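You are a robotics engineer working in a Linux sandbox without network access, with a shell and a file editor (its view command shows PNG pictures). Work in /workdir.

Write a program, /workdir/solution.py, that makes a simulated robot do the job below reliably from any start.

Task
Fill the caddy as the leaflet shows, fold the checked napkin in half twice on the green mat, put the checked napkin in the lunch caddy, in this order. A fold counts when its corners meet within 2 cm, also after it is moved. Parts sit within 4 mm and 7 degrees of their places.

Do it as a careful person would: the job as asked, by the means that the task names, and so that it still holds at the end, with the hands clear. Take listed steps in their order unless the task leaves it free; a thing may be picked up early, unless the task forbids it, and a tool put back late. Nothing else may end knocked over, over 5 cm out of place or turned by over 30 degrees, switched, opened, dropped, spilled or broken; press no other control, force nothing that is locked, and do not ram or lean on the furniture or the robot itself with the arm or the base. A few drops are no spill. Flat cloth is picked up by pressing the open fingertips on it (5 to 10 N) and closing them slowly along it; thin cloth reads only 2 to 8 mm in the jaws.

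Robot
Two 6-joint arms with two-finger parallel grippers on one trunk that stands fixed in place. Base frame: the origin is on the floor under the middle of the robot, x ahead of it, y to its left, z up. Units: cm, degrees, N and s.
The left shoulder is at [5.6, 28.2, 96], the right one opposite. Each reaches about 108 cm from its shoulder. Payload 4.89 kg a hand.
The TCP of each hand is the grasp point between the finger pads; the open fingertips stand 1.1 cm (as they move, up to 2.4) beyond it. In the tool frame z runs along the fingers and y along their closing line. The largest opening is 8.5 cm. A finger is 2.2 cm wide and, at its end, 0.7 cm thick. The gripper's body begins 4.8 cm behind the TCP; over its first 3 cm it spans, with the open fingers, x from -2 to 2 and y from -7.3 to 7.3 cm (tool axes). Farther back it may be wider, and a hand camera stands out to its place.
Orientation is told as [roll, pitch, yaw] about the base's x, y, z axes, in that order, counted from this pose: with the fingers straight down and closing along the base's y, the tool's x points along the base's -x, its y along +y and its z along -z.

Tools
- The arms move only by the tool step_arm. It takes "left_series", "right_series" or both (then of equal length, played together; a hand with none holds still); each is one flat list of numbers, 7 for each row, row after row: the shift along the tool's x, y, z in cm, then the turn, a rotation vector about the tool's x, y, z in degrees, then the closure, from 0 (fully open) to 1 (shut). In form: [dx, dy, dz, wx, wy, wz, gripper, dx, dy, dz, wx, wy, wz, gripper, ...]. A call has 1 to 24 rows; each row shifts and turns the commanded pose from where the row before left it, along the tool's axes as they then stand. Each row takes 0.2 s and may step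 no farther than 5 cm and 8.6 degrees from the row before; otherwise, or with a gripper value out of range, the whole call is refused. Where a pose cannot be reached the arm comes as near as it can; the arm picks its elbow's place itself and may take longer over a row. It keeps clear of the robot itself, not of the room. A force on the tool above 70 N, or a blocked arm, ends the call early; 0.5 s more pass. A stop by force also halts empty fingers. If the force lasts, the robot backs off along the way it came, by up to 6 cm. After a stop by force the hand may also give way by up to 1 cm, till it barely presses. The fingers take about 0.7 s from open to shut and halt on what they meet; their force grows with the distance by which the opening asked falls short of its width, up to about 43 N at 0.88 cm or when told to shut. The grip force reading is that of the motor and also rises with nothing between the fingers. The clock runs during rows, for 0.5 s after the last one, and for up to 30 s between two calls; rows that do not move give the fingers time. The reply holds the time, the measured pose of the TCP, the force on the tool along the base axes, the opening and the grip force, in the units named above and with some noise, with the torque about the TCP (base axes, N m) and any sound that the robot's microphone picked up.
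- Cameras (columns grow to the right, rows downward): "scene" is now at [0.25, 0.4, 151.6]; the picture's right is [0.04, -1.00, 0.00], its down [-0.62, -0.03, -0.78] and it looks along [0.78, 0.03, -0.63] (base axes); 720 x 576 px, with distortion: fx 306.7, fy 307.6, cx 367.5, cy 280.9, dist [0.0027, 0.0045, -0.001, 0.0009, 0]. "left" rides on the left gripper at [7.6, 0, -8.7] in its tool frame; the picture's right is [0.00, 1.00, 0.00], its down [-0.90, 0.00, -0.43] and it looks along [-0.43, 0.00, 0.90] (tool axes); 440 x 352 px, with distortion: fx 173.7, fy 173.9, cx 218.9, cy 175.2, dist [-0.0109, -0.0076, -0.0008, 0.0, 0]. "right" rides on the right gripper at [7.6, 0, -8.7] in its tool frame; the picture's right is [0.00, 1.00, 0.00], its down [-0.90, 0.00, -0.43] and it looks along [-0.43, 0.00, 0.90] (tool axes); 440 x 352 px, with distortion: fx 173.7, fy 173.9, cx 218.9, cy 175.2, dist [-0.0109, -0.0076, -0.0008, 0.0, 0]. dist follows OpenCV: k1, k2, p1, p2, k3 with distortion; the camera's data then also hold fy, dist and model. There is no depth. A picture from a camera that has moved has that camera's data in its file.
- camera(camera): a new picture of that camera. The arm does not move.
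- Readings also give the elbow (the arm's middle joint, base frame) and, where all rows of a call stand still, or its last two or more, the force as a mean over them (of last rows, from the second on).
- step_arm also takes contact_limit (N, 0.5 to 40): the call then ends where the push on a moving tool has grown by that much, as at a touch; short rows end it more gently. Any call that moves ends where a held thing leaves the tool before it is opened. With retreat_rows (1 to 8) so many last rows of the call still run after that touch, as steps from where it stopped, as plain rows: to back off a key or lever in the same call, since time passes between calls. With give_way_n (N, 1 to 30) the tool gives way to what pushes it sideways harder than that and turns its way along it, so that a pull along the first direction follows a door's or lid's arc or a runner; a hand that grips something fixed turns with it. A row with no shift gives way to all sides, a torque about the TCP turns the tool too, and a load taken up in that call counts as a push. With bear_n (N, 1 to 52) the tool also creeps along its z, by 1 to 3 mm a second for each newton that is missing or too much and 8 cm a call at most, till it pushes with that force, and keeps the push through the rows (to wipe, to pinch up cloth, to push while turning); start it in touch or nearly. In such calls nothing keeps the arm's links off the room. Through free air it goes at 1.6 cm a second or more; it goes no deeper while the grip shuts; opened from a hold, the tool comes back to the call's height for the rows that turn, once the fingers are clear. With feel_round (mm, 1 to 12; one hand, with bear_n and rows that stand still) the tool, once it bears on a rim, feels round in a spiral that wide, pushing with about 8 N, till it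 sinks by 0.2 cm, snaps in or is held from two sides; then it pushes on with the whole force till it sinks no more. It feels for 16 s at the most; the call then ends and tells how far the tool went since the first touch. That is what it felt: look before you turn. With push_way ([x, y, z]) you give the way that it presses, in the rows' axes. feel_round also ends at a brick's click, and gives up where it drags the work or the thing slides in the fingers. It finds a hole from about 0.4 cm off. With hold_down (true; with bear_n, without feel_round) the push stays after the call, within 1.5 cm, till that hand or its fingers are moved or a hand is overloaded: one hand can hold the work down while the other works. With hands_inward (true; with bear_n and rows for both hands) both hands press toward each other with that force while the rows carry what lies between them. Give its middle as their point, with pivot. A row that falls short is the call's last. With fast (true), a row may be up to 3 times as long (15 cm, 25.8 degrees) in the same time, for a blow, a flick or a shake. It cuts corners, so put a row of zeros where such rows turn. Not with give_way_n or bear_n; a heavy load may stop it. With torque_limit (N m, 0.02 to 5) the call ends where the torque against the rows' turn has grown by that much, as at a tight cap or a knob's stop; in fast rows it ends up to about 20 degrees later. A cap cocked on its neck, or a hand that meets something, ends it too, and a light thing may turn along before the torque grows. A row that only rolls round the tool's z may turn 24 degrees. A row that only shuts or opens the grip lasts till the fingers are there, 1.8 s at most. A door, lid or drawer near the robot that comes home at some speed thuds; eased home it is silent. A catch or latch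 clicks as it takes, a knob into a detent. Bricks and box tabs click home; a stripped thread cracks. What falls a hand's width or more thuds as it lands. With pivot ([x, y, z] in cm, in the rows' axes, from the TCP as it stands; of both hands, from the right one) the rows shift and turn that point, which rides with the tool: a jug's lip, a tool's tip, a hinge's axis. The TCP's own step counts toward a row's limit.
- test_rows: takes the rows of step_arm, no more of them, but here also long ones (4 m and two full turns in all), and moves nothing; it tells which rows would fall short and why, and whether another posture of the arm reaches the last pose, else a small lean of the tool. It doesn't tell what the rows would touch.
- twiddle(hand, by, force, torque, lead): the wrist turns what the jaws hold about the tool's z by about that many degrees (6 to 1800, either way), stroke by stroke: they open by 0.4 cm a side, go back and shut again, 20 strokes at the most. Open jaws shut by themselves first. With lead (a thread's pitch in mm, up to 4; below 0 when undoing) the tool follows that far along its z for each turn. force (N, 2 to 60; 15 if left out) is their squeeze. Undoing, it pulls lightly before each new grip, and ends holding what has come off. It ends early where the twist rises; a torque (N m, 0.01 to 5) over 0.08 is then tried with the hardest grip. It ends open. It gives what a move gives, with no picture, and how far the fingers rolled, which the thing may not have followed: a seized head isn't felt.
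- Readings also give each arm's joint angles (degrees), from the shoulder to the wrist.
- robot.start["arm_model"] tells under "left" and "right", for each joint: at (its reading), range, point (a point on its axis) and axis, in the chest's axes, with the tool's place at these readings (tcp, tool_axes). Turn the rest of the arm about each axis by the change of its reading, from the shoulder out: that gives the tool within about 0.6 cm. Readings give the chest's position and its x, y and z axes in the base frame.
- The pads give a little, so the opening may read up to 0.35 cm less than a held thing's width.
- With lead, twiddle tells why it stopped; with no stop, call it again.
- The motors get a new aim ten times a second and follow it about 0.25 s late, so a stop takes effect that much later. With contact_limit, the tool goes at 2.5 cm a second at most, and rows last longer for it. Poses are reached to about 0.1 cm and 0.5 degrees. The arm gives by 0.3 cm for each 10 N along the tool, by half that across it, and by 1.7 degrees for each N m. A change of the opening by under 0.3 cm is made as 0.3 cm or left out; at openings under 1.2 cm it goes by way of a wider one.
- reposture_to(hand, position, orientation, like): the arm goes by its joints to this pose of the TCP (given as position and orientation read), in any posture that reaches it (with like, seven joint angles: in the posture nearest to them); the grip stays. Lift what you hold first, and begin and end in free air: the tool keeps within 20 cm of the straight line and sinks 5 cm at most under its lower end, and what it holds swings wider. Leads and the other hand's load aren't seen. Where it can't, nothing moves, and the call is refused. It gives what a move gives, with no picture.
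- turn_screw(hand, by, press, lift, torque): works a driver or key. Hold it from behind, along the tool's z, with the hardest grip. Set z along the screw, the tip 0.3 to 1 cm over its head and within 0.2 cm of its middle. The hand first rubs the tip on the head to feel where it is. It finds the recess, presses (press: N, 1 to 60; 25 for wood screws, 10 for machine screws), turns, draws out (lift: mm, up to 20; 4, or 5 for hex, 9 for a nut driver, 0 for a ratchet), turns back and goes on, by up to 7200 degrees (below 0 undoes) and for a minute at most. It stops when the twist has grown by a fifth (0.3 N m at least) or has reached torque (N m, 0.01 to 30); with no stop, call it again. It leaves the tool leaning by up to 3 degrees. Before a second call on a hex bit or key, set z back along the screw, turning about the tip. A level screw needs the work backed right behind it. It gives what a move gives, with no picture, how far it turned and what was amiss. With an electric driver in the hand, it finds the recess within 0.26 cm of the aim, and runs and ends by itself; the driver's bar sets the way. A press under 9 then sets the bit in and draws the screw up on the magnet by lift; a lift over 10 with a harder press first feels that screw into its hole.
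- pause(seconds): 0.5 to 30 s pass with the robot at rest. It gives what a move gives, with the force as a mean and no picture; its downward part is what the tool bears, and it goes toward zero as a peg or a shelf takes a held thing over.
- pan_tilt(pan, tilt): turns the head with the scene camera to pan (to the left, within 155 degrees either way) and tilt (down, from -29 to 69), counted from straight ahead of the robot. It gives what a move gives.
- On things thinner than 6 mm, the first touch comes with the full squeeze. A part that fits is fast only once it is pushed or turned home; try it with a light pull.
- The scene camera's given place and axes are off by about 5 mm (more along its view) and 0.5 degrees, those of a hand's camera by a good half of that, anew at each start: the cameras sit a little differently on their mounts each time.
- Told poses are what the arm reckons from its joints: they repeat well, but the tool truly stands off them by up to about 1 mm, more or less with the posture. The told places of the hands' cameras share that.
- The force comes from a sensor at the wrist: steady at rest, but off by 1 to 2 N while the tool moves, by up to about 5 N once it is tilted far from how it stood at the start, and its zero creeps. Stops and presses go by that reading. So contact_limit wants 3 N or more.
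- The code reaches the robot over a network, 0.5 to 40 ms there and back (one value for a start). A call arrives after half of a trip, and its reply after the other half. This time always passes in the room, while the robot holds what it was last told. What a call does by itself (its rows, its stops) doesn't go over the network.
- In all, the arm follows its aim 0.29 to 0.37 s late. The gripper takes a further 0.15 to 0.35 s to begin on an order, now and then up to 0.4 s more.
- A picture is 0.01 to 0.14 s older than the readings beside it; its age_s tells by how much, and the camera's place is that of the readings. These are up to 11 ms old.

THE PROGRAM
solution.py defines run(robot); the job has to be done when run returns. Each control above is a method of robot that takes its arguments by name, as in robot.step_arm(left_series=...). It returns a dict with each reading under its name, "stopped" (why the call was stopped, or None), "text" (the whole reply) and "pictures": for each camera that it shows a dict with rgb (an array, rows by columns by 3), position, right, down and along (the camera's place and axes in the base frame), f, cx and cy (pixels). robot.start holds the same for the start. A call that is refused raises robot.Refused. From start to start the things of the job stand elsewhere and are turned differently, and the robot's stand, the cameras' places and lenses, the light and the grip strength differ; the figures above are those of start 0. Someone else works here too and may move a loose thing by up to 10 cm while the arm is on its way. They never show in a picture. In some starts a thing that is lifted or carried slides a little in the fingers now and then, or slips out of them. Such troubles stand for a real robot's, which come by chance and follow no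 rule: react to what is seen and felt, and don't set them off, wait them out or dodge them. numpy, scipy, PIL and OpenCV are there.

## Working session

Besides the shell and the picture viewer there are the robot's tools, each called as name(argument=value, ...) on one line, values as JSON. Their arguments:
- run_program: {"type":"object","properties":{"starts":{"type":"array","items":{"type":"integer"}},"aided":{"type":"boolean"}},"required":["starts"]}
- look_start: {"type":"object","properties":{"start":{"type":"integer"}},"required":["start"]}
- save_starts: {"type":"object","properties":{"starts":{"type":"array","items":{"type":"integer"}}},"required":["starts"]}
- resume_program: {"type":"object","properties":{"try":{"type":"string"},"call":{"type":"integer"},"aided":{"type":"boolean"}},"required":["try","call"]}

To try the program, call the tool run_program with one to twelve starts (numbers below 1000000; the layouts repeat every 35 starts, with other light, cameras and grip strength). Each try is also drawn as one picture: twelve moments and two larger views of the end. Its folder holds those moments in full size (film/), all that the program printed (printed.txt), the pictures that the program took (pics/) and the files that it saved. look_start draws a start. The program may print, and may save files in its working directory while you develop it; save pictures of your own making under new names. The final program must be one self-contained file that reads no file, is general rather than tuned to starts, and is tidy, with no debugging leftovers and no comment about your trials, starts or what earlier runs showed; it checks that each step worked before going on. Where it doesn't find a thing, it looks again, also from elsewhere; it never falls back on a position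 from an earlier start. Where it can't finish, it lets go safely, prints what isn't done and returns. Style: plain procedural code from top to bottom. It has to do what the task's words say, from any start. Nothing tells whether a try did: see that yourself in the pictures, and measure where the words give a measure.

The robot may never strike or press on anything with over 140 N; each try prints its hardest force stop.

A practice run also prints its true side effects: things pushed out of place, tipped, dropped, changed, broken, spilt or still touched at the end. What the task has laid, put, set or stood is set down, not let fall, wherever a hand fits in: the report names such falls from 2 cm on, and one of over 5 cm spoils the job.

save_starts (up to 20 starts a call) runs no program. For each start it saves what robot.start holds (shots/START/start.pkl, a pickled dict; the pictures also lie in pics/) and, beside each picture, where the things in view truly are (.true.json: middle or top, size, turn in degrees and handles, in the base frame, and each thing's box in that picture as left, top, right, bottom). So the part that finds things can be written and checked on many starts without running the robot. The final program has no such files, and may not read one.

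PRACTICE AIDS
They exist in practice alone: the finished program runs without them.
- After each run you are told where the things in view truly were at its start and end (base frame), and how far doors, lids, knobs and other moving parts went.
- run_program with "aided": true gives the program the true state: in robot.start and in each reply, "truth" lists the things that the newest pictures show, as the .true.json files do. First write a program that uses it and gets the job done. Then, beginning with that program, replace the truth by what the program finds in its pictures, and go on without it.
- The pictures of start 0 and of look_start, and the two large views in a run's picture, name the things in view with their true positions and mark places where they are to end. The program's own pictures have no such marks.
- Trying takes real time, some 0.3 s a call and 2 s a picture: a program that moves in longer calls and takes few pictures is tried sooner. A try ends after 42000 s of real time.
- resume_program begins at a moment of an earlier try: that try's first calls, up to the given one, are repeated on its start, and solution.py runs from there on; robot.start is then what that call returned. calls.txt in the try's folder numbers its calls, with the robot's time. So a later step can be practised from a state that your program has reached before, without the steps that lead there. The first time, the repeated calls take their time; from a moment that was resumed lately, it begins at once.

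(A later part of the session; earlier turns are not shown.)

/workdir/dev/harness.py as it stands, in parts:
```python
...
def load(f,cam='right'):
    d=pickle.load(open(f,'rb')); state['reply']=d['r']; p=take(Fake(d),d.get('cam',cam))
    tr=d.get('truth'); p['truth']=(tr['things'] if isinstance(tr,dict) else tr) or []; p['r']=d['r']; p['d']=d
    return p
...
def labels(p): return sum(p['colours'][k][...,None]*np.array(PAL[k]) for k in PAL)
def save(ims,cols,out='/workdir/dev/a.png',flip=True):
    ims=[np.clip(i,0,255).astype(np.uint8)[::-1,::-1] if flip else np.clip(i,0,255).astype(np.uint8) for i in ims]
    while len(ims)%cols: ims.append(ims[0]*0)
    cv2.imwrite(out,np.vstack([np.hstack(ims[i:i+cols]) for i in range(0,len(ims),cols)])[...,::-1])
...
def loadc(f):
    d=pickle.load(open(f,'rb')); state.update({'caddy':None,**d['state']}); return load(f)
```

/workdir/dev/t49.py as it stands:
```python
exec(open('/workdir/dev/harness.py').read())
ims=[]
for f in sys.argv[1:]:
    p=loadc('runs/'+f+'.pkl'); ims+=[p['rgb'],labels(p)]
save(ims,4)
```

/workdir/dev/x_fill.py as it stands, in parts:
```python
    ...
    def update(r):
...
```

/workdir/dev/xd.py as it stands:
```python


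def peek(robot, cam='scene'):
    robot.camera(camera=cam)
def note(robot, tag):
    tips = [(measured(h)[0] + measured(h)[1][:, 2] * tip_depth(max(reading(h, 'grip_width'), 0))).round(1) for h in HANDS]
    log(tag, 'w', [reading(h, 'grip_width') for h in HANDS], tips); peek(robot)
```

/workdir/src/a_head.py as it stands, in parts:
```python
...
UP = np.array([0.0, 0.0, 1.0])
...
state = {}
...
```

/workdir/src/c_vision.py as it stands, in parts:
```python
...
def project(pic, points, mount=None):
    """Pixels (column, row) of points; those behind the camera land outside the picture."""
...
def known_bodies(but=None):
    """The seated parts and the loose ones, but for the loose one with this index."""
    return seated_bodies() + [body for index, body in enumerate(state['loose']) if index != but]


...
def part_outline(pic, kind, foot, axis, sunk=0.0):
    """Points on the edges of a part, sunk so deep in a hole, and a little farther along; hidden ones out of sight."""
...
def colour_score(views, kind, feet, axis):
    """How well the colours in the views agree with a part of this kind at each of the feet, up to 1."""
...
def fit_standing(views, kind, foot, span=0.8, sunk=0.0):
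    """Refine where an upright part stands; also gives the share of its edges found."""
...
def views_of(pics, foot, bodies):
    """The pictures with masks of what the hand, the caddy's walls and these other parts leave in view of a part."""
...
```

run_program(starts=[1039,600,602,604,605,607], aided=true)

```text
start 1039: the program ran to its end; ended at 635 s after 352 calls; force stops 0; side effects: none; picture: runs/041_start1039/film.png
truly, at the start (base frame, cm): salt shaker middle [74.7, 0.2, 77.3], turned -90.0 degrees; pepper shaker middle [93.6, -1.2, 77.3], turned -89.0 degrees; dill shaker middle [82.0, 5.9, 77.3], turned -95.0 degrees; match safe middle [76.0, -45.0, 77.8], turned -90.0 degrees; oil bottle middle [89.0, -36.6, 78.8], turned -61.0 degrees; enamel cup middle [74.3, 10.4, 76.5], turned -73.0 degrees; enamel cup middle [83.1, -0.7, 76.5], turned -103.0 degrees; enamel cup middle [74.6, -38.0, 76.5], turned -90.0 degrees; enamel cup middle [82.7, -43.5, 76.5], turned -90.0 degrees; checked napkin middle [97.0, 23.9, 74.0], its own corners [[82.0, 38.8, 74.2], [82.0, 9.0, 74.0], [112.0, 8.9, 74.0], [112.0, 39.0, 74.0]], 100% lying open; green mat top [107.5, -6.5, 74.0], turned -90.0 degrees; lunch caddy top [79.2, -18.0, 74.6], turned -90.0 degrees
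truly, at the end (base frame, cm): salt shaker middle [93.4, -9.9, 77.9], turned -90.0 degrees; pepper shaker middle [93.5, -15.2, 77.9], turned -98.0 degrees; dill shaker middle [93.4, -20.7, 77.9], turned -95.0 degrees; match safe middle [93.5, -26.1, 78.4], turned -90.0 degrees; oil bottle middle [99.5, -25.4, 79.4], turned -62.0 degrees; enamel cup middle [99.5, -10.6, 77.1], turned -70.0 degrees; enamel cup middle [99.5, -18.1, 81.2], turned -49.0 degrees; enamel cup middle [99.5, -10.6, 81.2], turned -45.0 degrees; enamel cup middle [99.5, -18.0, 77.1], turned -93.0 degrees; checked napkin middle [77.6, -17.3, 75.1], its own corners [[71.1, -10.9, 74.6], [71.2, -10.4, 75.0], [71.8, -9.6, 75.0], [72.1, -10.8, 74.6]], 24% lying open; green mat top [107.5, -6.5, 74.0], turned -90.0 degrees; lunch caddy top [79.2, -18.0, 74.6], turned -90.0 degrees; lunch caddy middle [85.5, -18.0, 76.0], turned -90.0 degrees; nylon washer middle [99.0, 47.0, 76.9], turned 180.0 degrees; wing nut middle [99.0, 42.0, 76.9], turned -10.0 degrees; axle spacer middle [99.0, 52.0, 76.7], turned 180.0 degrees
Done.

start 600: the program ran to its end; ended at 578 s after 326 calls; force stops 0; side effects: none; picture: runs/041_start600/film.png
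truly, at the start (base frame, cm): salt shaker middle [67.3, -1.9, 77.3], turned -87.0 degrees; pepper shaker middle [87.7, 0.2, 77.3], turned -71.0 degrees; dill shaker middle [81.9, 5.5, 77.3], turned -106.0 degrees; match safe middle [69.7, -43.7, 77.8], turned -83.0 degrees; oil bottle middle [81.5, -36.4, 78.8], turned -88.0 degrees; enamel cup middle [69.8, 7.2, 76.5], turned -75.0 degrees; enamel cup middle [79.2, -1.2, 76.5], turned -94.0 degrees; enamel cup middle [71.6, -35.8, 76.5], turned -107.0 degrees; enamel cup middle [81.6, -44.9, 76.5], turned -90.0 degrees; checked napkin middle [92.0, 23.9, 74.0], its own corners [[77.0, 38.8, 74.2], [77.0, 9.0, 74.0], [107.0, 8.9, 74.0], [107.0, 39.0, 74.0]], 100% lying open; green mat top [102.5, -6.5, 74.0], turned -90.0 degrees; lunch caddy top [74.2, -18.0, 74.6], turned -90.0 degrees; lunch caddy middle [80.5, -18.0, 76.0], turned -90.0 degrees; wing nut middle [94.0, 42.0, 76.9], turned -10.0 degrees; nylon washer middle [94.0, 47.0, 76.9], turned 180.0 degrees; crank handle middle [99.0, 41.9, 77.5], turned 180.0 degrees
truly, at the end (base frame, cm): salt shaker middle [88.5, -10.0, 77.9], turned -123.0 degrees; pepper shaker middle [88.5, -15.3, 77.9], turned -45.0 degrees; dill shaker middle [88.5, -20.6, 77.9], turned -111.0 degrees; match safe middle [88.5, -26.1, 78.4], turned -83.0 degrees; oil bottle middle [94.6, -25.4, 79.4], turned -88.0 degrees; enamel cup middle [94.5, -10.7, 77.1], turned -90.0 degrees; enamel cup middle [94.5, -10.6, 81.2], turned -139.0 degrees; enamel cup middle [94.5, -18.1, 81.2], turned -122.0 degrees; enamel cup middle [94.5, -18.1, 77.1], turned -114.0 degrees; checked napkin middle [72.7, -17.5, 74.9], its own corners [[66.2, -10.9, 74.6], [66.6, -10.3, 75.0], [66.7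, -10.0, 75.1], [68.6, -10.9, 74.6]], 24% lying open; green mat top [102.5, -6.5, 74.0], turned -90.0 degrees; lunch caddy top [74.2, -18.0, 74.6], turned -90.0 degrees; lunch caddy middle [80.5, -18.0, 76.0], turned -90.0 degrees; nylon washer middle [94.0, 47.0, 76.9], turned 180.0 degrees; wing nut middle [94.0, 42.0, 76.9], turned -10.0 degrees; axle spacer middle [94.0, 52.0, 76.7], turned 180.0 degrees
Done.

start 602: the program ran to its end; ended at 533 s after 305 calls; force stops 0; side effects: none; picture: runs/041_start602/film.png
truly, at the start (base frame, cm): salt shaker middle [67.6, -0.7, 77.3], turned -81.0 degrees; pepper shaker middle [87.8, -1.3, 77.3], turned -92.0 degrees; dill shaker middle [76.9, 5.9, 77.3], turned -113.0 degrees; match safe middle [72.4, -45.0, 77.8], turned -65.0 degrees; oil bottle middle [77.4, -33.9, 78.8], turned -91.0 degrees; enamel cup middle [68.7, 7.6, 76.5], turned -97.0 degrees; enamel cup middle [80.2, -0.8, 76.5], turned -90.0 degrees; enamel cup middle [67.3, -37.5, 76.5], turned -97.0 degrees; enamel cup middle [82.2, -42.6, 76.5], turned -88.0 degrees; checked napkin middle [92.0, 23.9, 74.0], its own corners [[77.0, 38.8, 74.2], [77.0, 9.0, 74.0], [107.0, 8.9, 74.0], [107.0, 39.0, 74.0]], 100% lying open; green mat top [102.5, -6.5, 74.0], turned -90.0 degrees; lunch caddy top [74.2, -18.0, 74.6], turned -90.0 degrees; lunch caddy middle [80.5, -18.0, 76.0], turned -90.0 degrees
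truly, at the end (base frame, cm): salt shaker middle [88.5, -9.9, 77.9], turned -81.0 degrees; pepper shaker middle [88.4, -15.2, 77.9], turned -112.0 degrees; dill shaker middle [88.5, -20.7, 77.9], turned -113.0 degrees; match safe middle [88.5, -26.2, 78.4], turned -65.0 degrees; oil bottle middle [94.5, -25.5, 79.4], turned -120.0 degrees; enamel cup middle [94.6, -10.6, 81.2], turned -133.0 degrees; enamel cup middle [94.5, -18.0, 81.2], turned -105.0 degrees; enamel cup middle [94.5, -10.5, 77.1], turned -96.0 degrees; enamel cup middle [94.5, -18.0, 77.1], turned -57.0 degrees; checked napkin middle [73.4, -17.7, 75.1], its own corners [[66.7, -11.1, 74.6], [66.4, -10.6, 74.7], [66.5, -10.1, 74.8], [67.2, -10.7, 74.6]], 25% lying open; green mat top [102.5, -6.5, 74.0], turned -90.0 degrees; lunch caddy top [74.2, -18.0, 74.6], turned -90.0 degrees; lunch caddy middle [80.5, -18.0, 76.0], turned -90.0 degrees; nylon washer middle [94.0, 47.0, 76.9], turned 180.0 degrees; wing nut middle [94.0, 42.0, 76.9], turned -10.0 degrees; axle spacer middle [94.0, 52.0, 76.7], turned 180.0 degrees
Done.

start 604: the program ran to its end; ended at 594 s after 320 calls; force stops 0; side effects: none; picture: runs/041_start604/film.png
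truly, at the start (base frame, cm): salt shaker middle [68.5, 3.4, 77.3], turned -109.0 degrees; pepper shaker middle [89.0, 2.4, 77.3], turned -67.0 degrees; dill shaker middle [80.1, 9.2, 77.3], turned -99.0 degrees; match safe middle [69.3, -39.3, 77.8], turned -79.0 degrees; oil bottle middle [82.4, -29.5, 78.8], turned -81.0 degrees; enamel cup middle [71.6, 15.1, 76.5], turned -111.0 degrees; enamel cup middle [78.4, 3.0, 76.5], turned -92.0 degrees; enamel cup middle [71.9, -31.4, 76.5], turned -55.0 degrees; enamel cup middle [84.5, -37.5, 76.5], turned -88.0 degrees; checked napkin middle [92.0, 28.9, 74.0], its own corners [[77.0, 43.8, 74.2], [77.0, 14.0, 74.0], [107.0, 13.9, 74.0], [107.0, 44.0, 74.0]], 100% lying open; green mat top [102.5, -1.5, 74.0], turned -90.0 degrees; lunch caddy top [74.2, -13.0, 74.6], turned -90.0 degrees; lunch caddy middle [80.5, -13.0, 76.0], turned -90.0 degrees
truly, at the end (base frame, cm): salt shaker middle [88.6, -4.9, 77.9], turned -108.0 degrees; pepper shaker middle [88.4, -10.3, 77.9], turned -128.0 degrees; dill shaker middle [88.4, -15.6, 77.9], turned -98.0 degrees; match safe middle [88.4, -21.1, 78.4], turned -78.0 degrees; oil bottle middle [94.6, -20.3, 79.4], turned -96.0 degrees; enamel cup middle [94.5, -5.7, 77.1], turned -113.0 degrees; enamel cup middle [94.6, -13.1, 81.2], turned -132.0 degrees; enamel cup middle [94.5, -13.1, 77.1], turned -80.0 degrees; enamel cup middle [94.6, -5.7, 81.2], turned -122.0 degrees; checked napkin middle [72.9, -12.5, 75.1], its own corners [[67.5, -5.6, 75.6], [66.4, -5.9, 75.9], [66.4, -5.2, 76.0], [67.1, -5.4, 75.4]], 25% lying open; green mat top [102.5, -1.5, 74.0], turned -90.0 degrees; lunch caddy top [74.2, -13.0, 74.6], turned -90.0 degrees; lunch caddy middle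 [80.5, -13.0, 76.0], turned -90.0 degrees; nylon washer middle [94.0, 52.0, 76.9], turned 180.0 degrees; wing nut middle [94.0, 47.0, 76.9], turned -10.0 degrees; axle spacer middle [94.0, 57.0, 76.7], turned 180.0 degrees
Done.

start 605: the program ran to its end; ended at 1781 s after 914 calls; force stops 0; side effects: none; picture: runs/041_start605/film.png
truly, at the start (base frame, cm): salt shaker middle [74.6, -3.3, 77.3], turned -85.0 degrees; pepper shaker middle [95.2, -2.3, 77.3], turned -64.0 degrees; dill shaker middle [86.7, 5.3, 77.3], turned -70.0 degrees; match safe middle [74.0, -43.5, 77.8], turned -85.0 degrees; oil bottle middle [83.3, -35.4, 78.8], turned -104.0 degrees; enamel cup middle [73.3, 6.7, 76.5], turned -83.0 degrees; enamel cup middle [83.0, -1.7, 76.5], turned -91.0 degrees; enamel cup middle [75.3, -34.5, 76.5], turned -98.0 degrees; enamel cup middle [87.2, -44.1, 76.5], turned -107.0 degrees; checked napkin middle [97.0, 23.9, 74.0], its own corners [[82.0, 38.8, 74.2], [82.0, 9.0, 74.0], [112.0, 8.9, 74.0], [112.0, 39.0, 74.0]], 100% lying open; green mat top [107.5, -6.5, 74.0], turned -90.0 degrees; lunch caddy top [79.2, -18.0, 74.6], turned -90.0 degrees
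truly, at the end (base frame, cm): salt shaker middle [74.9, -4.3, 77.3], turned -89.0 degrees; pepper shaker middle [95.2, -2.3, 77.3], turned -64.0 degrees; dill shaker middle [86.7, 5.3, 77.3], turned -70.0 degrees; match safe middle [74.0, -43.5, 77.8], turned -85.0 degrees; oil bottle middle [99.5, -25.5, 79.4], turned -104.0 degrees; enamel cup middle [99.5, -10.7, 77.1], turned -83.0 degrees; enamel cup middle [99.4, -10.6, 81.2], turned -146.0 degrees; enamel cup middle [99.5, -18.0, 81.2], turned -107.0 degrees; enamel cup middle [99.5, -18.0, 77.1], turned -140.0 degrees; checked napkin middle [97.0, 23.9, 74.0], its own corners [[82.0, 38.8, 74.2], [82.0, 9.0, 74.0], [112.0, 8.9, 74.0], [112.0, 39.0, 74.0]], 100% lying open; green mat top [107.5, -6.5, 74.0], turned -90.0 degrees; lunch caddy top [79.2, -18.0, 74.6], turned -90.0 degrees; lunch caddy middle [85.5, -18.0, 76.0], turned -90.0 degrees; loon t-shirt middle [121.3, -33.1, 76.6], its own corners (two of the hem, then the upper outer ends) [[123.6, -38.6, 74.6], [118.9, -36.0, 74.2], [124.6, -32.1, 74.1], [106.7, -33.2, 74.7]], the middle of its top edge [117.5, -29.1, 74.2], 20% lying open; lunch caddy leaflet middle [137.0, -3.0, 87.3], turned -90.0 degrees
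truly, parts that move: pasty box lid flap turns from 90 (shut) to 0 (open) degrees: 0 at the start, 0 to 0 on the way, 0 at the end
Not done: filling the caddy, folding the napkin, putting the napkin in the caddy.

start 607: the program ran to its end; ended at 617 s after 337 calls; force stops 0; side effects: none; picture: runs/041_start607/film.png
truly, at the start (base frame, cm): salt shaker middle [73.1, -4.8, 77.3], turned -69.0 degrees; pepper shaker middle [89.5, -5.6, 77.3], turned -111.0 degrees; dill shaker middle [79.4, -0.5, 77.3], turned -105.0 degrees; match safe middle [67.5, -49.8, 77.8], turned -84.0 degrees; oil bottle middle [84.2, -41.2, 78.8], turned -126.0 degrees; enamel cup middle [68.6, 3.9, 76.5], turned -83.0 degrees; enamel cup middle [81.0, -7.1, 76.5], turned -88.0 degrees; enamel cup middle [69.7, -40.9, 76.5], turned -72.0 degrees; enamel cup middle [81.5, -48.9, 76.5], turned -83.0 degrees; checked napkin middle [92.0, 19.0, 74.0], its own corners [[77.0, 33.9, 74.2], [77.0, 4.0, 74.0], [107.0, 4.0, 74.0], [107.0, 34.0, 74.0]], 100% lying open; green mat top [102.5, -11.5, 74.0], turned -90.0 degrees; lunch caddy top [74.2, -23.0, 74.6], turned -90.0 degrees; lunch caddy middle [80.5, -23.0, 76.0], turned -90.0 degrees
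truly, at the end (base frame, cm): salt shaker middle [88.5, -14.9, 77.9], turned -70.0 degrees; pepper shaker middle [88.4, -20.3, 77.9], turned -111.0 degrees; dill shaker middle [88.4, -25.7, 77.9], turned -104.0 degrees; match safe middle [88.5, -31.1, 78.4], turned -84.0 degrees; oil bottle middle [94.6, -30.4, 79.4], turned -126.0 degrees; enamel cup middle [94.5, -15.7, 77.1], turned -82.0 degrees; enamel cup middle [94.5, -23.0, 81.2], turned -151.0 degrees; enamel cup middle [94.5, -15.6, 81.2], turned -92.0 degrees; enamel cup middle [94.5, -23.1, 77.1], turned -89.0 degrees; checked napkin middle [73.3, -22.6, 74.9], its own corners [[67.0, -15.8, 74.7], [66.6, -15.8, 74.6], [66.5, -15.1, 75.2], [67.1, -15.4, 74.6]], 25% lying open; green mat top [102.5, -11.5, 74.0], turned -90.0 degrees; lunch caddy top [74.2, -23.0, 74.6], turned -90.0 degrees; lunch caddy middle [80.5, -23.0, 76.0], turned -90.0 degrees; nylon washer middle [94.0, 42.0, 76.9], turned 180.0 degrees; wing nut middle [94.0, 37.0, 76.9], turned -10.0 degrees; axle spacer middle [94.0, 47.0, 76.7], turned -180.0 degrees
Done.
```

```bash
cd /workdir; for d in runs/041_*; do echo "== $d $(tail -1 $d/printed.txt)"; grep -E 'STOP|RETRY|HEARD|OTHER|PUT BACK|END' $d/log.txt | cut -c1-110 | awk '{k=$3 $4; c[k]++} END{for(k in c) printf "%s:%d ", k, c[k]; print ""}'; done; grep -vE 'cand|both|suspect|track|there|LOOSE' runs/041_start605/log.txt | cut -c1-135 | head -90
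```

```text
== runs/041_start1039 Done.
RETRYcup:2 ENDreal:1 STOPstopped:1 
== runs/041_start600 Done.
RETRYcup:1 ENDreal:1 STOPstopped:1 
== runs/041_start602 Done.
ENDreal:1 STOPstopped:1 
== runs/041_start604 Done.
RETRYcup:1 ENDreal:1 
== runs/041_start605 Not done: filling the caddy, folding the napkin, putting the napkin in the caddy.
ENDreal:1 RETRYsalt:10 
== runs/041_start607 Done.
RETRYcup:2 ENDreal:1 STOPstopped:1 
  3    5.7 spot_caddy (1.42 [ 85.5 -18.5   0. ])
 13   18.5 calibrate [ 85.35 -18.01   0.01  73.88   0.09  -0.15   0.28  -0.38   0.12   0.32] 1.00
 24   36.7 CLOSE salt [102.74 -51.2   75.44] -> [103.14 -52.5   76.72] [-0.28 -0.21  0.94] 0.24
 31   49.4 CLOSE salt [103.94 -57.2   75.44] -> [106.6  -58.88  79.44] [0.01 0.95 0.31] 0.18
 38   61.5 CLOSE salt [108.34 -56.    75.44] -> [108.52 -54.03  77.23] [0. 0. 1.] 0.24
 50   83.8 CLOSE salt [ 94.74 -50.8   75.44] -> [ 97.21 -51.88  77.23] [0. 0. 1.] 0.26
 56   96.1 CLOSE salt [ 99.94 -57.6   75.44] -> [100.38 -54.23  80.44] [-0.4  -0.6   0.69] 0.21
 62  108.8 CLOSE salt [ 99.54 -50.8   75.44] -> [101.98 -51.88  75.49] [-0.9   0.02  0.44] 0.24
 72  130.4 CLOSE salt [ 94.34 -50.8   75.44] -> [ 93.77 -51.93  77.23] [0. 0. 1.] 0.25
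 78  142.5 CLOSE salt [ 99.14 -50.8   75.44] -> [101.22 -52.78  78.63] [-0.57 -0.33  0.75] 0.26
 84  155.4 CLOSE salt [ 99.54 -58.    75.44] -> [ 96.1  -58.68  77.83] [-0.28  0.6   0.75] 0.14
 84  155.4 PLAN cup ([73.18  6.76 73.88] (26 10 10))
 88  171.3    true cup (73.30 6.70 76.50) rel [ 0.1  -0.03 -2.27] tilt 0 yaw -83.00
 89  173.7 grip 5.40 18.60
 89  173.7 carry cup height 6.60 bend [ 72.34 -10.     9.91]
 92  180.2    true cup (99.40 -10.50 83.10) rel [ 0.14  0.11 -2.25] tilt 0 yaw -83.00
 92  180.2 held cup [ 0.05  0.13  0.01  0.09 -0.01] 0.78 steady 0.74
 94  187.6 lowered cup short 0.04 (-0.40 0.20 2.50) 5.40
100  195.7 sits cup [-0.03 -0.09  0.  ] 0.83 (1.00 1.00)
100  195.7 PLAN cup ([ 87.08 -44.03  73.88] (20 45 10))
104  204.6    true cup (87.20 -44.10 76.50) rel [ 0.2  -0.08 -2.22] tilt 0 yaw -107.00
105  206.8 grip 5.37 18.50
105  206.8 carry cup height 6.60 bend [ 93.22 -30.99  27.43]
108  212.1    true cup (99.10 -17.80 83.10) rel [-0.08  0.08 -2.16] tilt 1 yaw -139.00
108  212.1 held cup [ 0.03  0.12  0.19 -0.65 -0.02] 0.83 steady 0.79
110  219.1 lowered cup short -0.01 (-0.40 0.20 1.60) 5.31
116  226.9 sits cup [ 0.1  -0.04  0.  ] 0.82 (1.00 1.00)
116  226.9 PLAN cup ([82.89 -1.69 73.88] (26 65 10))
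120  235.0    true cup (83.00 -1.70 76.50) rel [ 0.14 -0.03 -2.3 ] tilt 0 yaw -91.00
121  237.4 grip 5.40 19.30
121  237.4 carry cup height 8.20 bend [86.35 -9.99 37.53]
124  242.5    true cup (99.20 -10.60 84.80) rel [-0.02  0.08 -2.23] tilt 0 yaw -146.00
124  242.5 held cup [0.06 0.09 0.13 0.11 0.02] 0.82 steady 0.78
127  249.0 lowered cup short 0.02 (-0.20 0.20 1.70) 5.40
133  256.4 sits cup [-0.04  0.02  0.  ] 0.81 (1.00 1.00)
133  256.4 PLAN cup ([ 75.2  -34.38  73.88] (20 55 45))
137  264.9    true cup (75.30 -34.50 76.50) rel [ 0.18 -0.01 -2.37] tilt 0 yaw -98.00
138  267.3 grip 5.37 19.00
138  267.3 carry cup height 8.20 bend [ 79.38 -26.01  50.07]
141  273.0    true cup (99.40 -18.10 84.80) rel [ 0.11  0.09 -2.33] tilt 0 yaw -108.00
141  273.0 held cup [ 0.06  0.16  0.11 -0.07 -0.04] 0.78 steady 0.74
143  278.5 lowered cup short 0.03 (-0.80 -0.40 0.80) 5.37
149  286.7 sits cup [-0.02  0.03  0.  ] 0.85 (1.00 1.00)
149  286.7 PLAN oil ([ 83.1  -35.36  73.88] (20 35 35))
153  294.6    true oil (83.30 -35.40 78.80) rel [ 0.22 -0.03 -1.73] tilt 0 yaw -104.00
154  296.3 grip 3.87 16.00
154  296.3 carry oil height 6.60 bend [ 91.22 -30.4   35.02]
157  300.8    true oil (99.40 -25.10 85.50) rel [ 0.04  0.1  -1.68] tilt 0 yaw -104.00
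157  300.8 held oil [-0.07  0.15 -0.19  1.09  0.12] 0.86 steady 0.82
159  307.8 lowered oil short -0.06 (-0.30 0.40 0.70) 3.87
165  316.0 sits oil [-0.1  -0.08  0.  ] 0.75 (1.00 1.00)
165  316.0 PLAN salt None
166  316.0 RETRY salt
179  339.0 CLOSE salt [113.15 -55.98  75.44] -> [110.25 -53.78  77.23] [0. 0. 1.] 0.23
186  352.0 CLOSE salt [104.35 -53.58  75.44] -> [103.39 -53.01  76.45] [-0.07 -0.78  0.63] 0.22
193  365.0 CLOSE salt [105.55 -57.98  75.44] -> [107.55 -54.86  80.41] [0.25 0.34 0.91] 0.23
205  388.0 CLOSE salt [ 89.55 -49.18  75.44] -> [ 93.17 -51.61  77.03] [-0.38  0.08  0.92] 0.26
213  402.1 CLOSE salt [113.15 -55.58  75.44] -> [109.71 -53.68  77.23] [0. 0. 1.] 0.22
220  415.1 CLOSE salt [ 95.15 -57.98  75.44] -> [ 92.91 -58.35  77.82] [-0.1   0.68  0.72] 0.16
230  436.1 CLOSE salt [ 89.55 -49.18  75.44] -> [ 92.7  -51.18  78.08] [-0.37 -0.01  0.93] 0.24
236  448.1 CLOSE salt [113.15 -55.58  75.44] -> [109.76 -53.62  77.23] [0. 0. 1.] 0.21
240  459.7 sits salt [-0.   -0.16  0.  ] 0.28 (0.00 0.00)
240  459.7 PLAN salt None
241  459.7 RETRY salt
254  482.7 CLOSE salt [112.34 -55.24  75.44] -> [114.47 -58.85  75.97] [-0.06 -0.99  0.1 ] 0.24
261  495.1 CLOSE salt [104.34 -53.64  75.44] -> [105.18 -52.36  77.23] [0. 0. 1.] 0.23
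268  507.8 CLOSE salt [105.54 -58.04  75.44] -> [107.67 -54.95  80.49] [0.2  0.29 0.94] 0.19
280  530.5 CLOSE salt [ 89.54 -48.84  75.44] -> [ 92.96 -51.75  77.23] [0. 0. 1.] 0.22
287  543.5 CLOSE salt [113.14 -55.24  75.44] -> [114.8  -58.69  76.41] [-0.15 -0.99  0.08] 0.22
293  555.5 CLOSE salt [ 95.14 -58.04  75.44] -> [ 97.43 -60.63  80.22] [-0.38  0.69  0.62] 0.16
303  576.2 CLOSE salt [ 89.54 -48.84  75.44] -> [ 92.73 -51.63  76.97] [-0.22  0.1   0.97] 0.22
310  589.3 CLOSE salt [113.14 -55.24  75.44] -> [114.77 -58.9   76.46] [-0.06 -1.    0.02] 0.21
314  600.7 sits salt [-0.07 -0.04  0.  ] 0.33 (0.00 0.00)
314  600.7 PLAN salt None
315  600.7 RETRY salt
328  623.6 CLOSE salt [103.95 -53.6   75.44] -> [102.86 -53.07  76.42] [ 0.07 -0.81  0.58] 0.20
335  637.0 CLOSE salt [111.95 -55.2   75.44] -> [108.89 -53.73  78.46] [-0.97  0.    0.23] 0.20
342  650.5 CLOSE salt [105.15 -58.    75.44] -> [107.22 -55.02  80.59] [0.13 0.69 0.71] 0.19
354  672.8 CLOSE salt [ 89.55 -48.8   75.44] -> [ 92.16 -51.76  78.25] [ 0.43  0.19 -0.89] 0.22
362  686.7 CLOSE salt [113.15 -55.6   75.44] -> [110.21 -53.68  77.23] [0. 0. 1.] 0.22
368  698.9 CLOSE salt [ 93.95 -56.4   75.44] -> [ 94.65 -57.99  77.65] [-0.34  0.65  0.68] 0.15
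378  720.4 CLOSE salt [ 89.55 -48.8   75.44] -> [ 92.   -51.8   74.58] [1.   0.01 0.02] 0.23
386  735.2 CLOSE salt [113.15 -55.6   75.44] -> [109.67 -53.75  77.23] [0. 0. 1.] 0.22
390  747.1 sits salt [0.03 0.02 0.  ] 0.38 (0.00 0.00)
390  747.1 PLAN salt None
391  747.1 RETRY salt
403  769.6 CLOSE salt [113.12 -55.6   75.44] -> [111.46 -53.69  75.49] [-1.    0.03 -0.05] 0.21
411  783.6 CLOSE salt [104.32 -53.6   75.44] -> [106.17 -52.17  77.23] [0. 0. 1.] 0.22
417  796.1 CLOSE salt [105.52 -58.    75.44] -> [107.85 -54.94  80.56] [0.23 0.65 0.72] 0.23
429  819.3 CLOSE salt [ 89.92 -48.8   75.44] -> [ 92.76 -51.03  78.13] [-0.32  0.04  0.95] 0.23
```

```bash
cd /workdir && grep -E 'cand' runs/041_start605/log.txt | head -14 | cut -c1-100; grep -E 'cand salt' runs/041_start605/log.txt | cut -c1-100 | head -12; python dev/t49.py 041_start605/c005 041_start605/c017 041_start605/c042 041_start605/c040
```

```text
 17   25.1   cand oil [ 83.1  -35.36  73.88] 0.86 TAKEN
 17   25.1   cand cup [73.18  6.76 73.88] 0.76 TAKEN
 17   25.1   cand matches [ 73.84 -43.43  73.88] 0.76 TAKEN
 17   25.1   cand cup [ 87.08 -44.03  73.88] 0.69 TAKEN
 17   25.1   cand cup [82.89 -1.69 73.88] 0.62 TAKEN
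 17   25.1   cand pepper [95.05 -2.26 73.88] 0.54 TAKEN
 17   25.1   cand dill [86.47  5.27 73.88] 0.50 TAKEN
 17   25.1   cand cup [ 75.2  -34.38  73.88] 0.39 TAKEN
 17   25.1   cand matches [109.04 -33.87  73.88] 0.27 
 44   75.8   cand salt [74.5  -3.31 73.88] 0.37 
 66  120.3   cand salt [74.5  -3.31 73.88] 0.37 
172  327.4   cand matches [ 73.86 -43.43  73.88] 0.76 TAKEN
172  327.4   cand dill [86.52  5.31 73.88] 0.64 TAKEN
172  327.4   cand pepper [95.04 -2.26 73.88] 0.53 TAKEN
 44   75.8   cand salt [74.5  -3.31 73.88] 0.37 
 66  120.3   cand salt [74.5  -3.31 73.88] 0.37 
199  379.8   cand salt [74.8  -4.32 73.88] 0.25 
224  426.1   cand salt [74.8  -4.32 73.88] 0.25 
274  522.5   cand salt [74.79 -4.32 73.88] 0.24 
297  566.3   cand salt [74.79 -4.32 73.88] 0.24 
348  665.1   cand salt [74.79 -4.33 73.88] 0.24 
372  710.3   cand salt [74.79 -4.33 73.88] 0.24 
423  811.2   cand salt [74.77 -4.33 73.88] 0.27 
445  855.2   cand salt [74.77 -4.33 73.88] 0.27 
476  914.2   cand salt [106.85 -51.66  73.88] 0.27 
502  967.5   cand salt [74.79 -4.31 73.88] 0.24 
python3.13: can't open file '/workdir/dev/t49.py': [Errno 2] No such file or directory
```

View /workdir/dev/a.png

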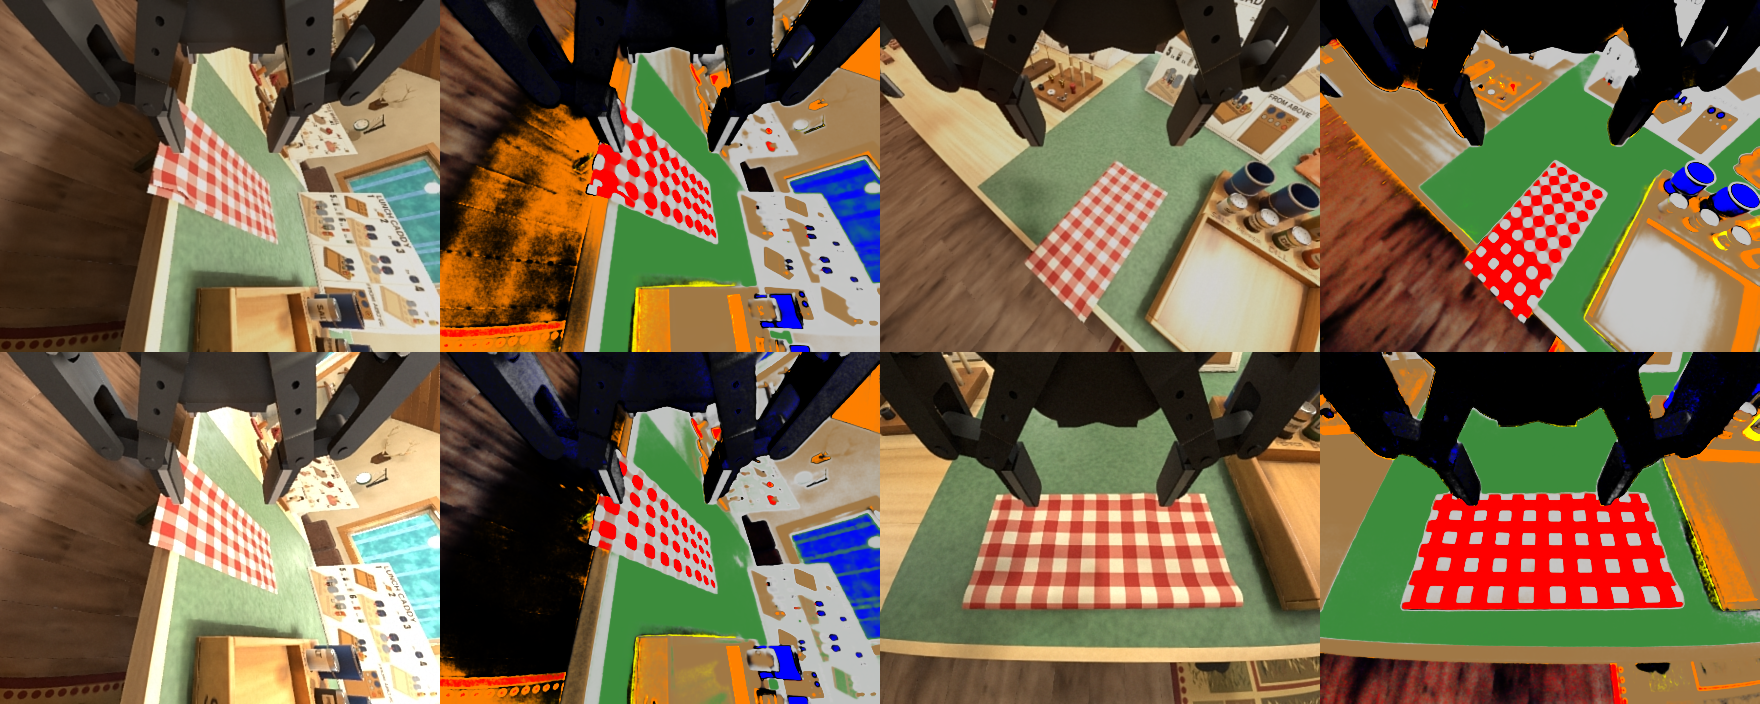

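```bash
cd /workdir && cat src/[a-z]_*.py dev/xd.py dev/hooks.py | diff - solution.py && echo same; grep -c 'on_mat\|holding_cloth\|OVERHANG + more' src/e_napkin.py; grep -c 'inserted' src/d_fill.py; cat > dev/t49.py <<'EOF'
exec(open('/workdir/dev/harness.py').read())
ims=[]
for f in sys.argv[1:]:
    p=loadc('runs/'+f+'.pkl'); ims+=[p['rgb'],labels(p)]
save(ims,4,'/workdir/dev/v1.png')
EOF
python dev/t49.py 041_start605/c005 041_start605/c017 041_start605/c042 041_start605/c040
```

```text
same
7
3
```

View /workdir/dev/v1.png

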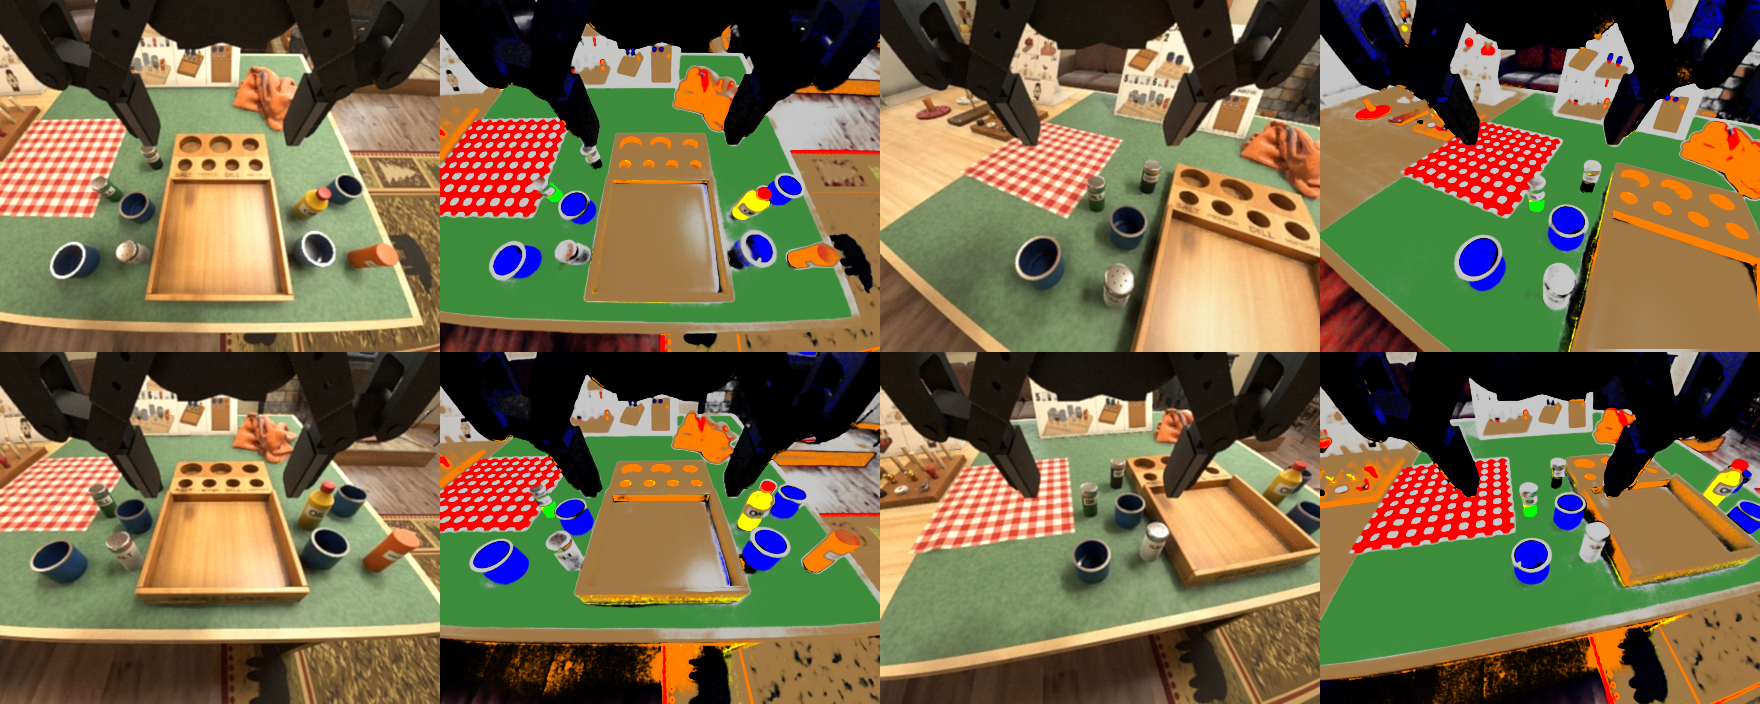

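```bash
cd /workdir && cat > dev/t51.py <<'EOF'
exec(open('/workdir/dev/harness.py').read())
def probe(run,ns,foot):
    last=pickle.load(open(f'runs/{run}/c{ns[-1]:03d}.pkl','rb'))['state']
    pics=[loadc(f'runs/{run}/c{n:03d}.pkl') for n in ns]; state.update(last)
    foot=np.array([*foot,state['table']]); ims=[]
    for p in pics:
        v=[(p,p['free'])]; f,s=fit_standing(v,'salt',foot,0.3); v2=views_of([p],foot,known_bodies())
        print(' view',f-foot,'share %.2f colour %.2f'%(s,colour_score(v,'salt',f,UP)),'masked %.2f %.2f'%(fit_standing(v2,'salt',foot,0.3)[1],colour_score(v2,'salt',f,UP)))
        c=project(p,foot+UP*3).astype(int); 
        if 30<c[0]<410 and 30<c[1]<322:
            for im in (p['rgb'],labels(p)):
                im=cv2.resize(im[c[1]-30:c[1]+30,c[0]-30:c[0]+30].astype(np.float32),None,fx=5,fy=5,interpolation=cv2.INTER_CUBIC)
                for q in project(p,part_outline(p,'salt',f,UP))[0]: cv2.circle(im,(int((q[0]-c[0]+30.5)*5),int((q[1]-c[1]+30.5)*5)),1,(255,0,255),-1)
                ims.append(im)
    v=[(p,p['free']) for p in pics]; f,s=fit_standing(v,'salt',foot); print('all',s,colour_score(v,'salt',f,UP))
    return ims
print(open('runs/041_start605/calls.txt').read().split('\n')[165:174])
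ims=probe('041_start605',[5,15,17,40,42],(74.55,-3.3))+probe('041_start605',[168,170,172,197,199],(74.85,-4.3))
save(ims,6,'/workdir/dev/v2.png')
EOF
python dev/t51.py
```

```text
['166 318.7 s pause', '167 321.6 s step_arm', '168 321.6 s camera', '169 324.1 s step_arm', '170 324.1 s camera', '171 327.4 s step_arm', '172 327.4 s camera', '173 333.3 s step_arm', '174 333.4 s camera']
 view [-0.03  0.    0.  ] share 0.80 colour 0.49 masked 0.80 0.49
 view [-0.04  0.19  0.  ] share 0.64 colour 0.09 masked 0.55 0.09
 view [-0.08 -0.04  0.  ] share 0.58 colour 0.77 masked 0.58 0.77
 view [-0.02 -0.05  0.  ] share 0.82 colour 0.93 masked 0.82 0.93
 view [-0.04  0.    0.  ] share 0.75 colour 0.63 masked 0.79 0.63
all 0.6728624535315985 0.665476107439328
 view [0.   0.02 0.  ] share 0.63 colour 0.19 masked 0.69 0.20
 view [-0.06  0.17  0.  ] share 0.49 colour -0.03 masked 0.65 -0.03
 view [-0.05 -0.07  0.  ] share 0.65 colour 0.64 masked 0.65 0.64
 view [-0.03  0.    0.  ] share 0.53 colour 0.33 masked 0.69 0.44
 view [-0.01  0.27  0.  ] share 0.56 colour 0.07 masked 0.91 0.08
all 0.5555555555555556 0.2750880581671809
```

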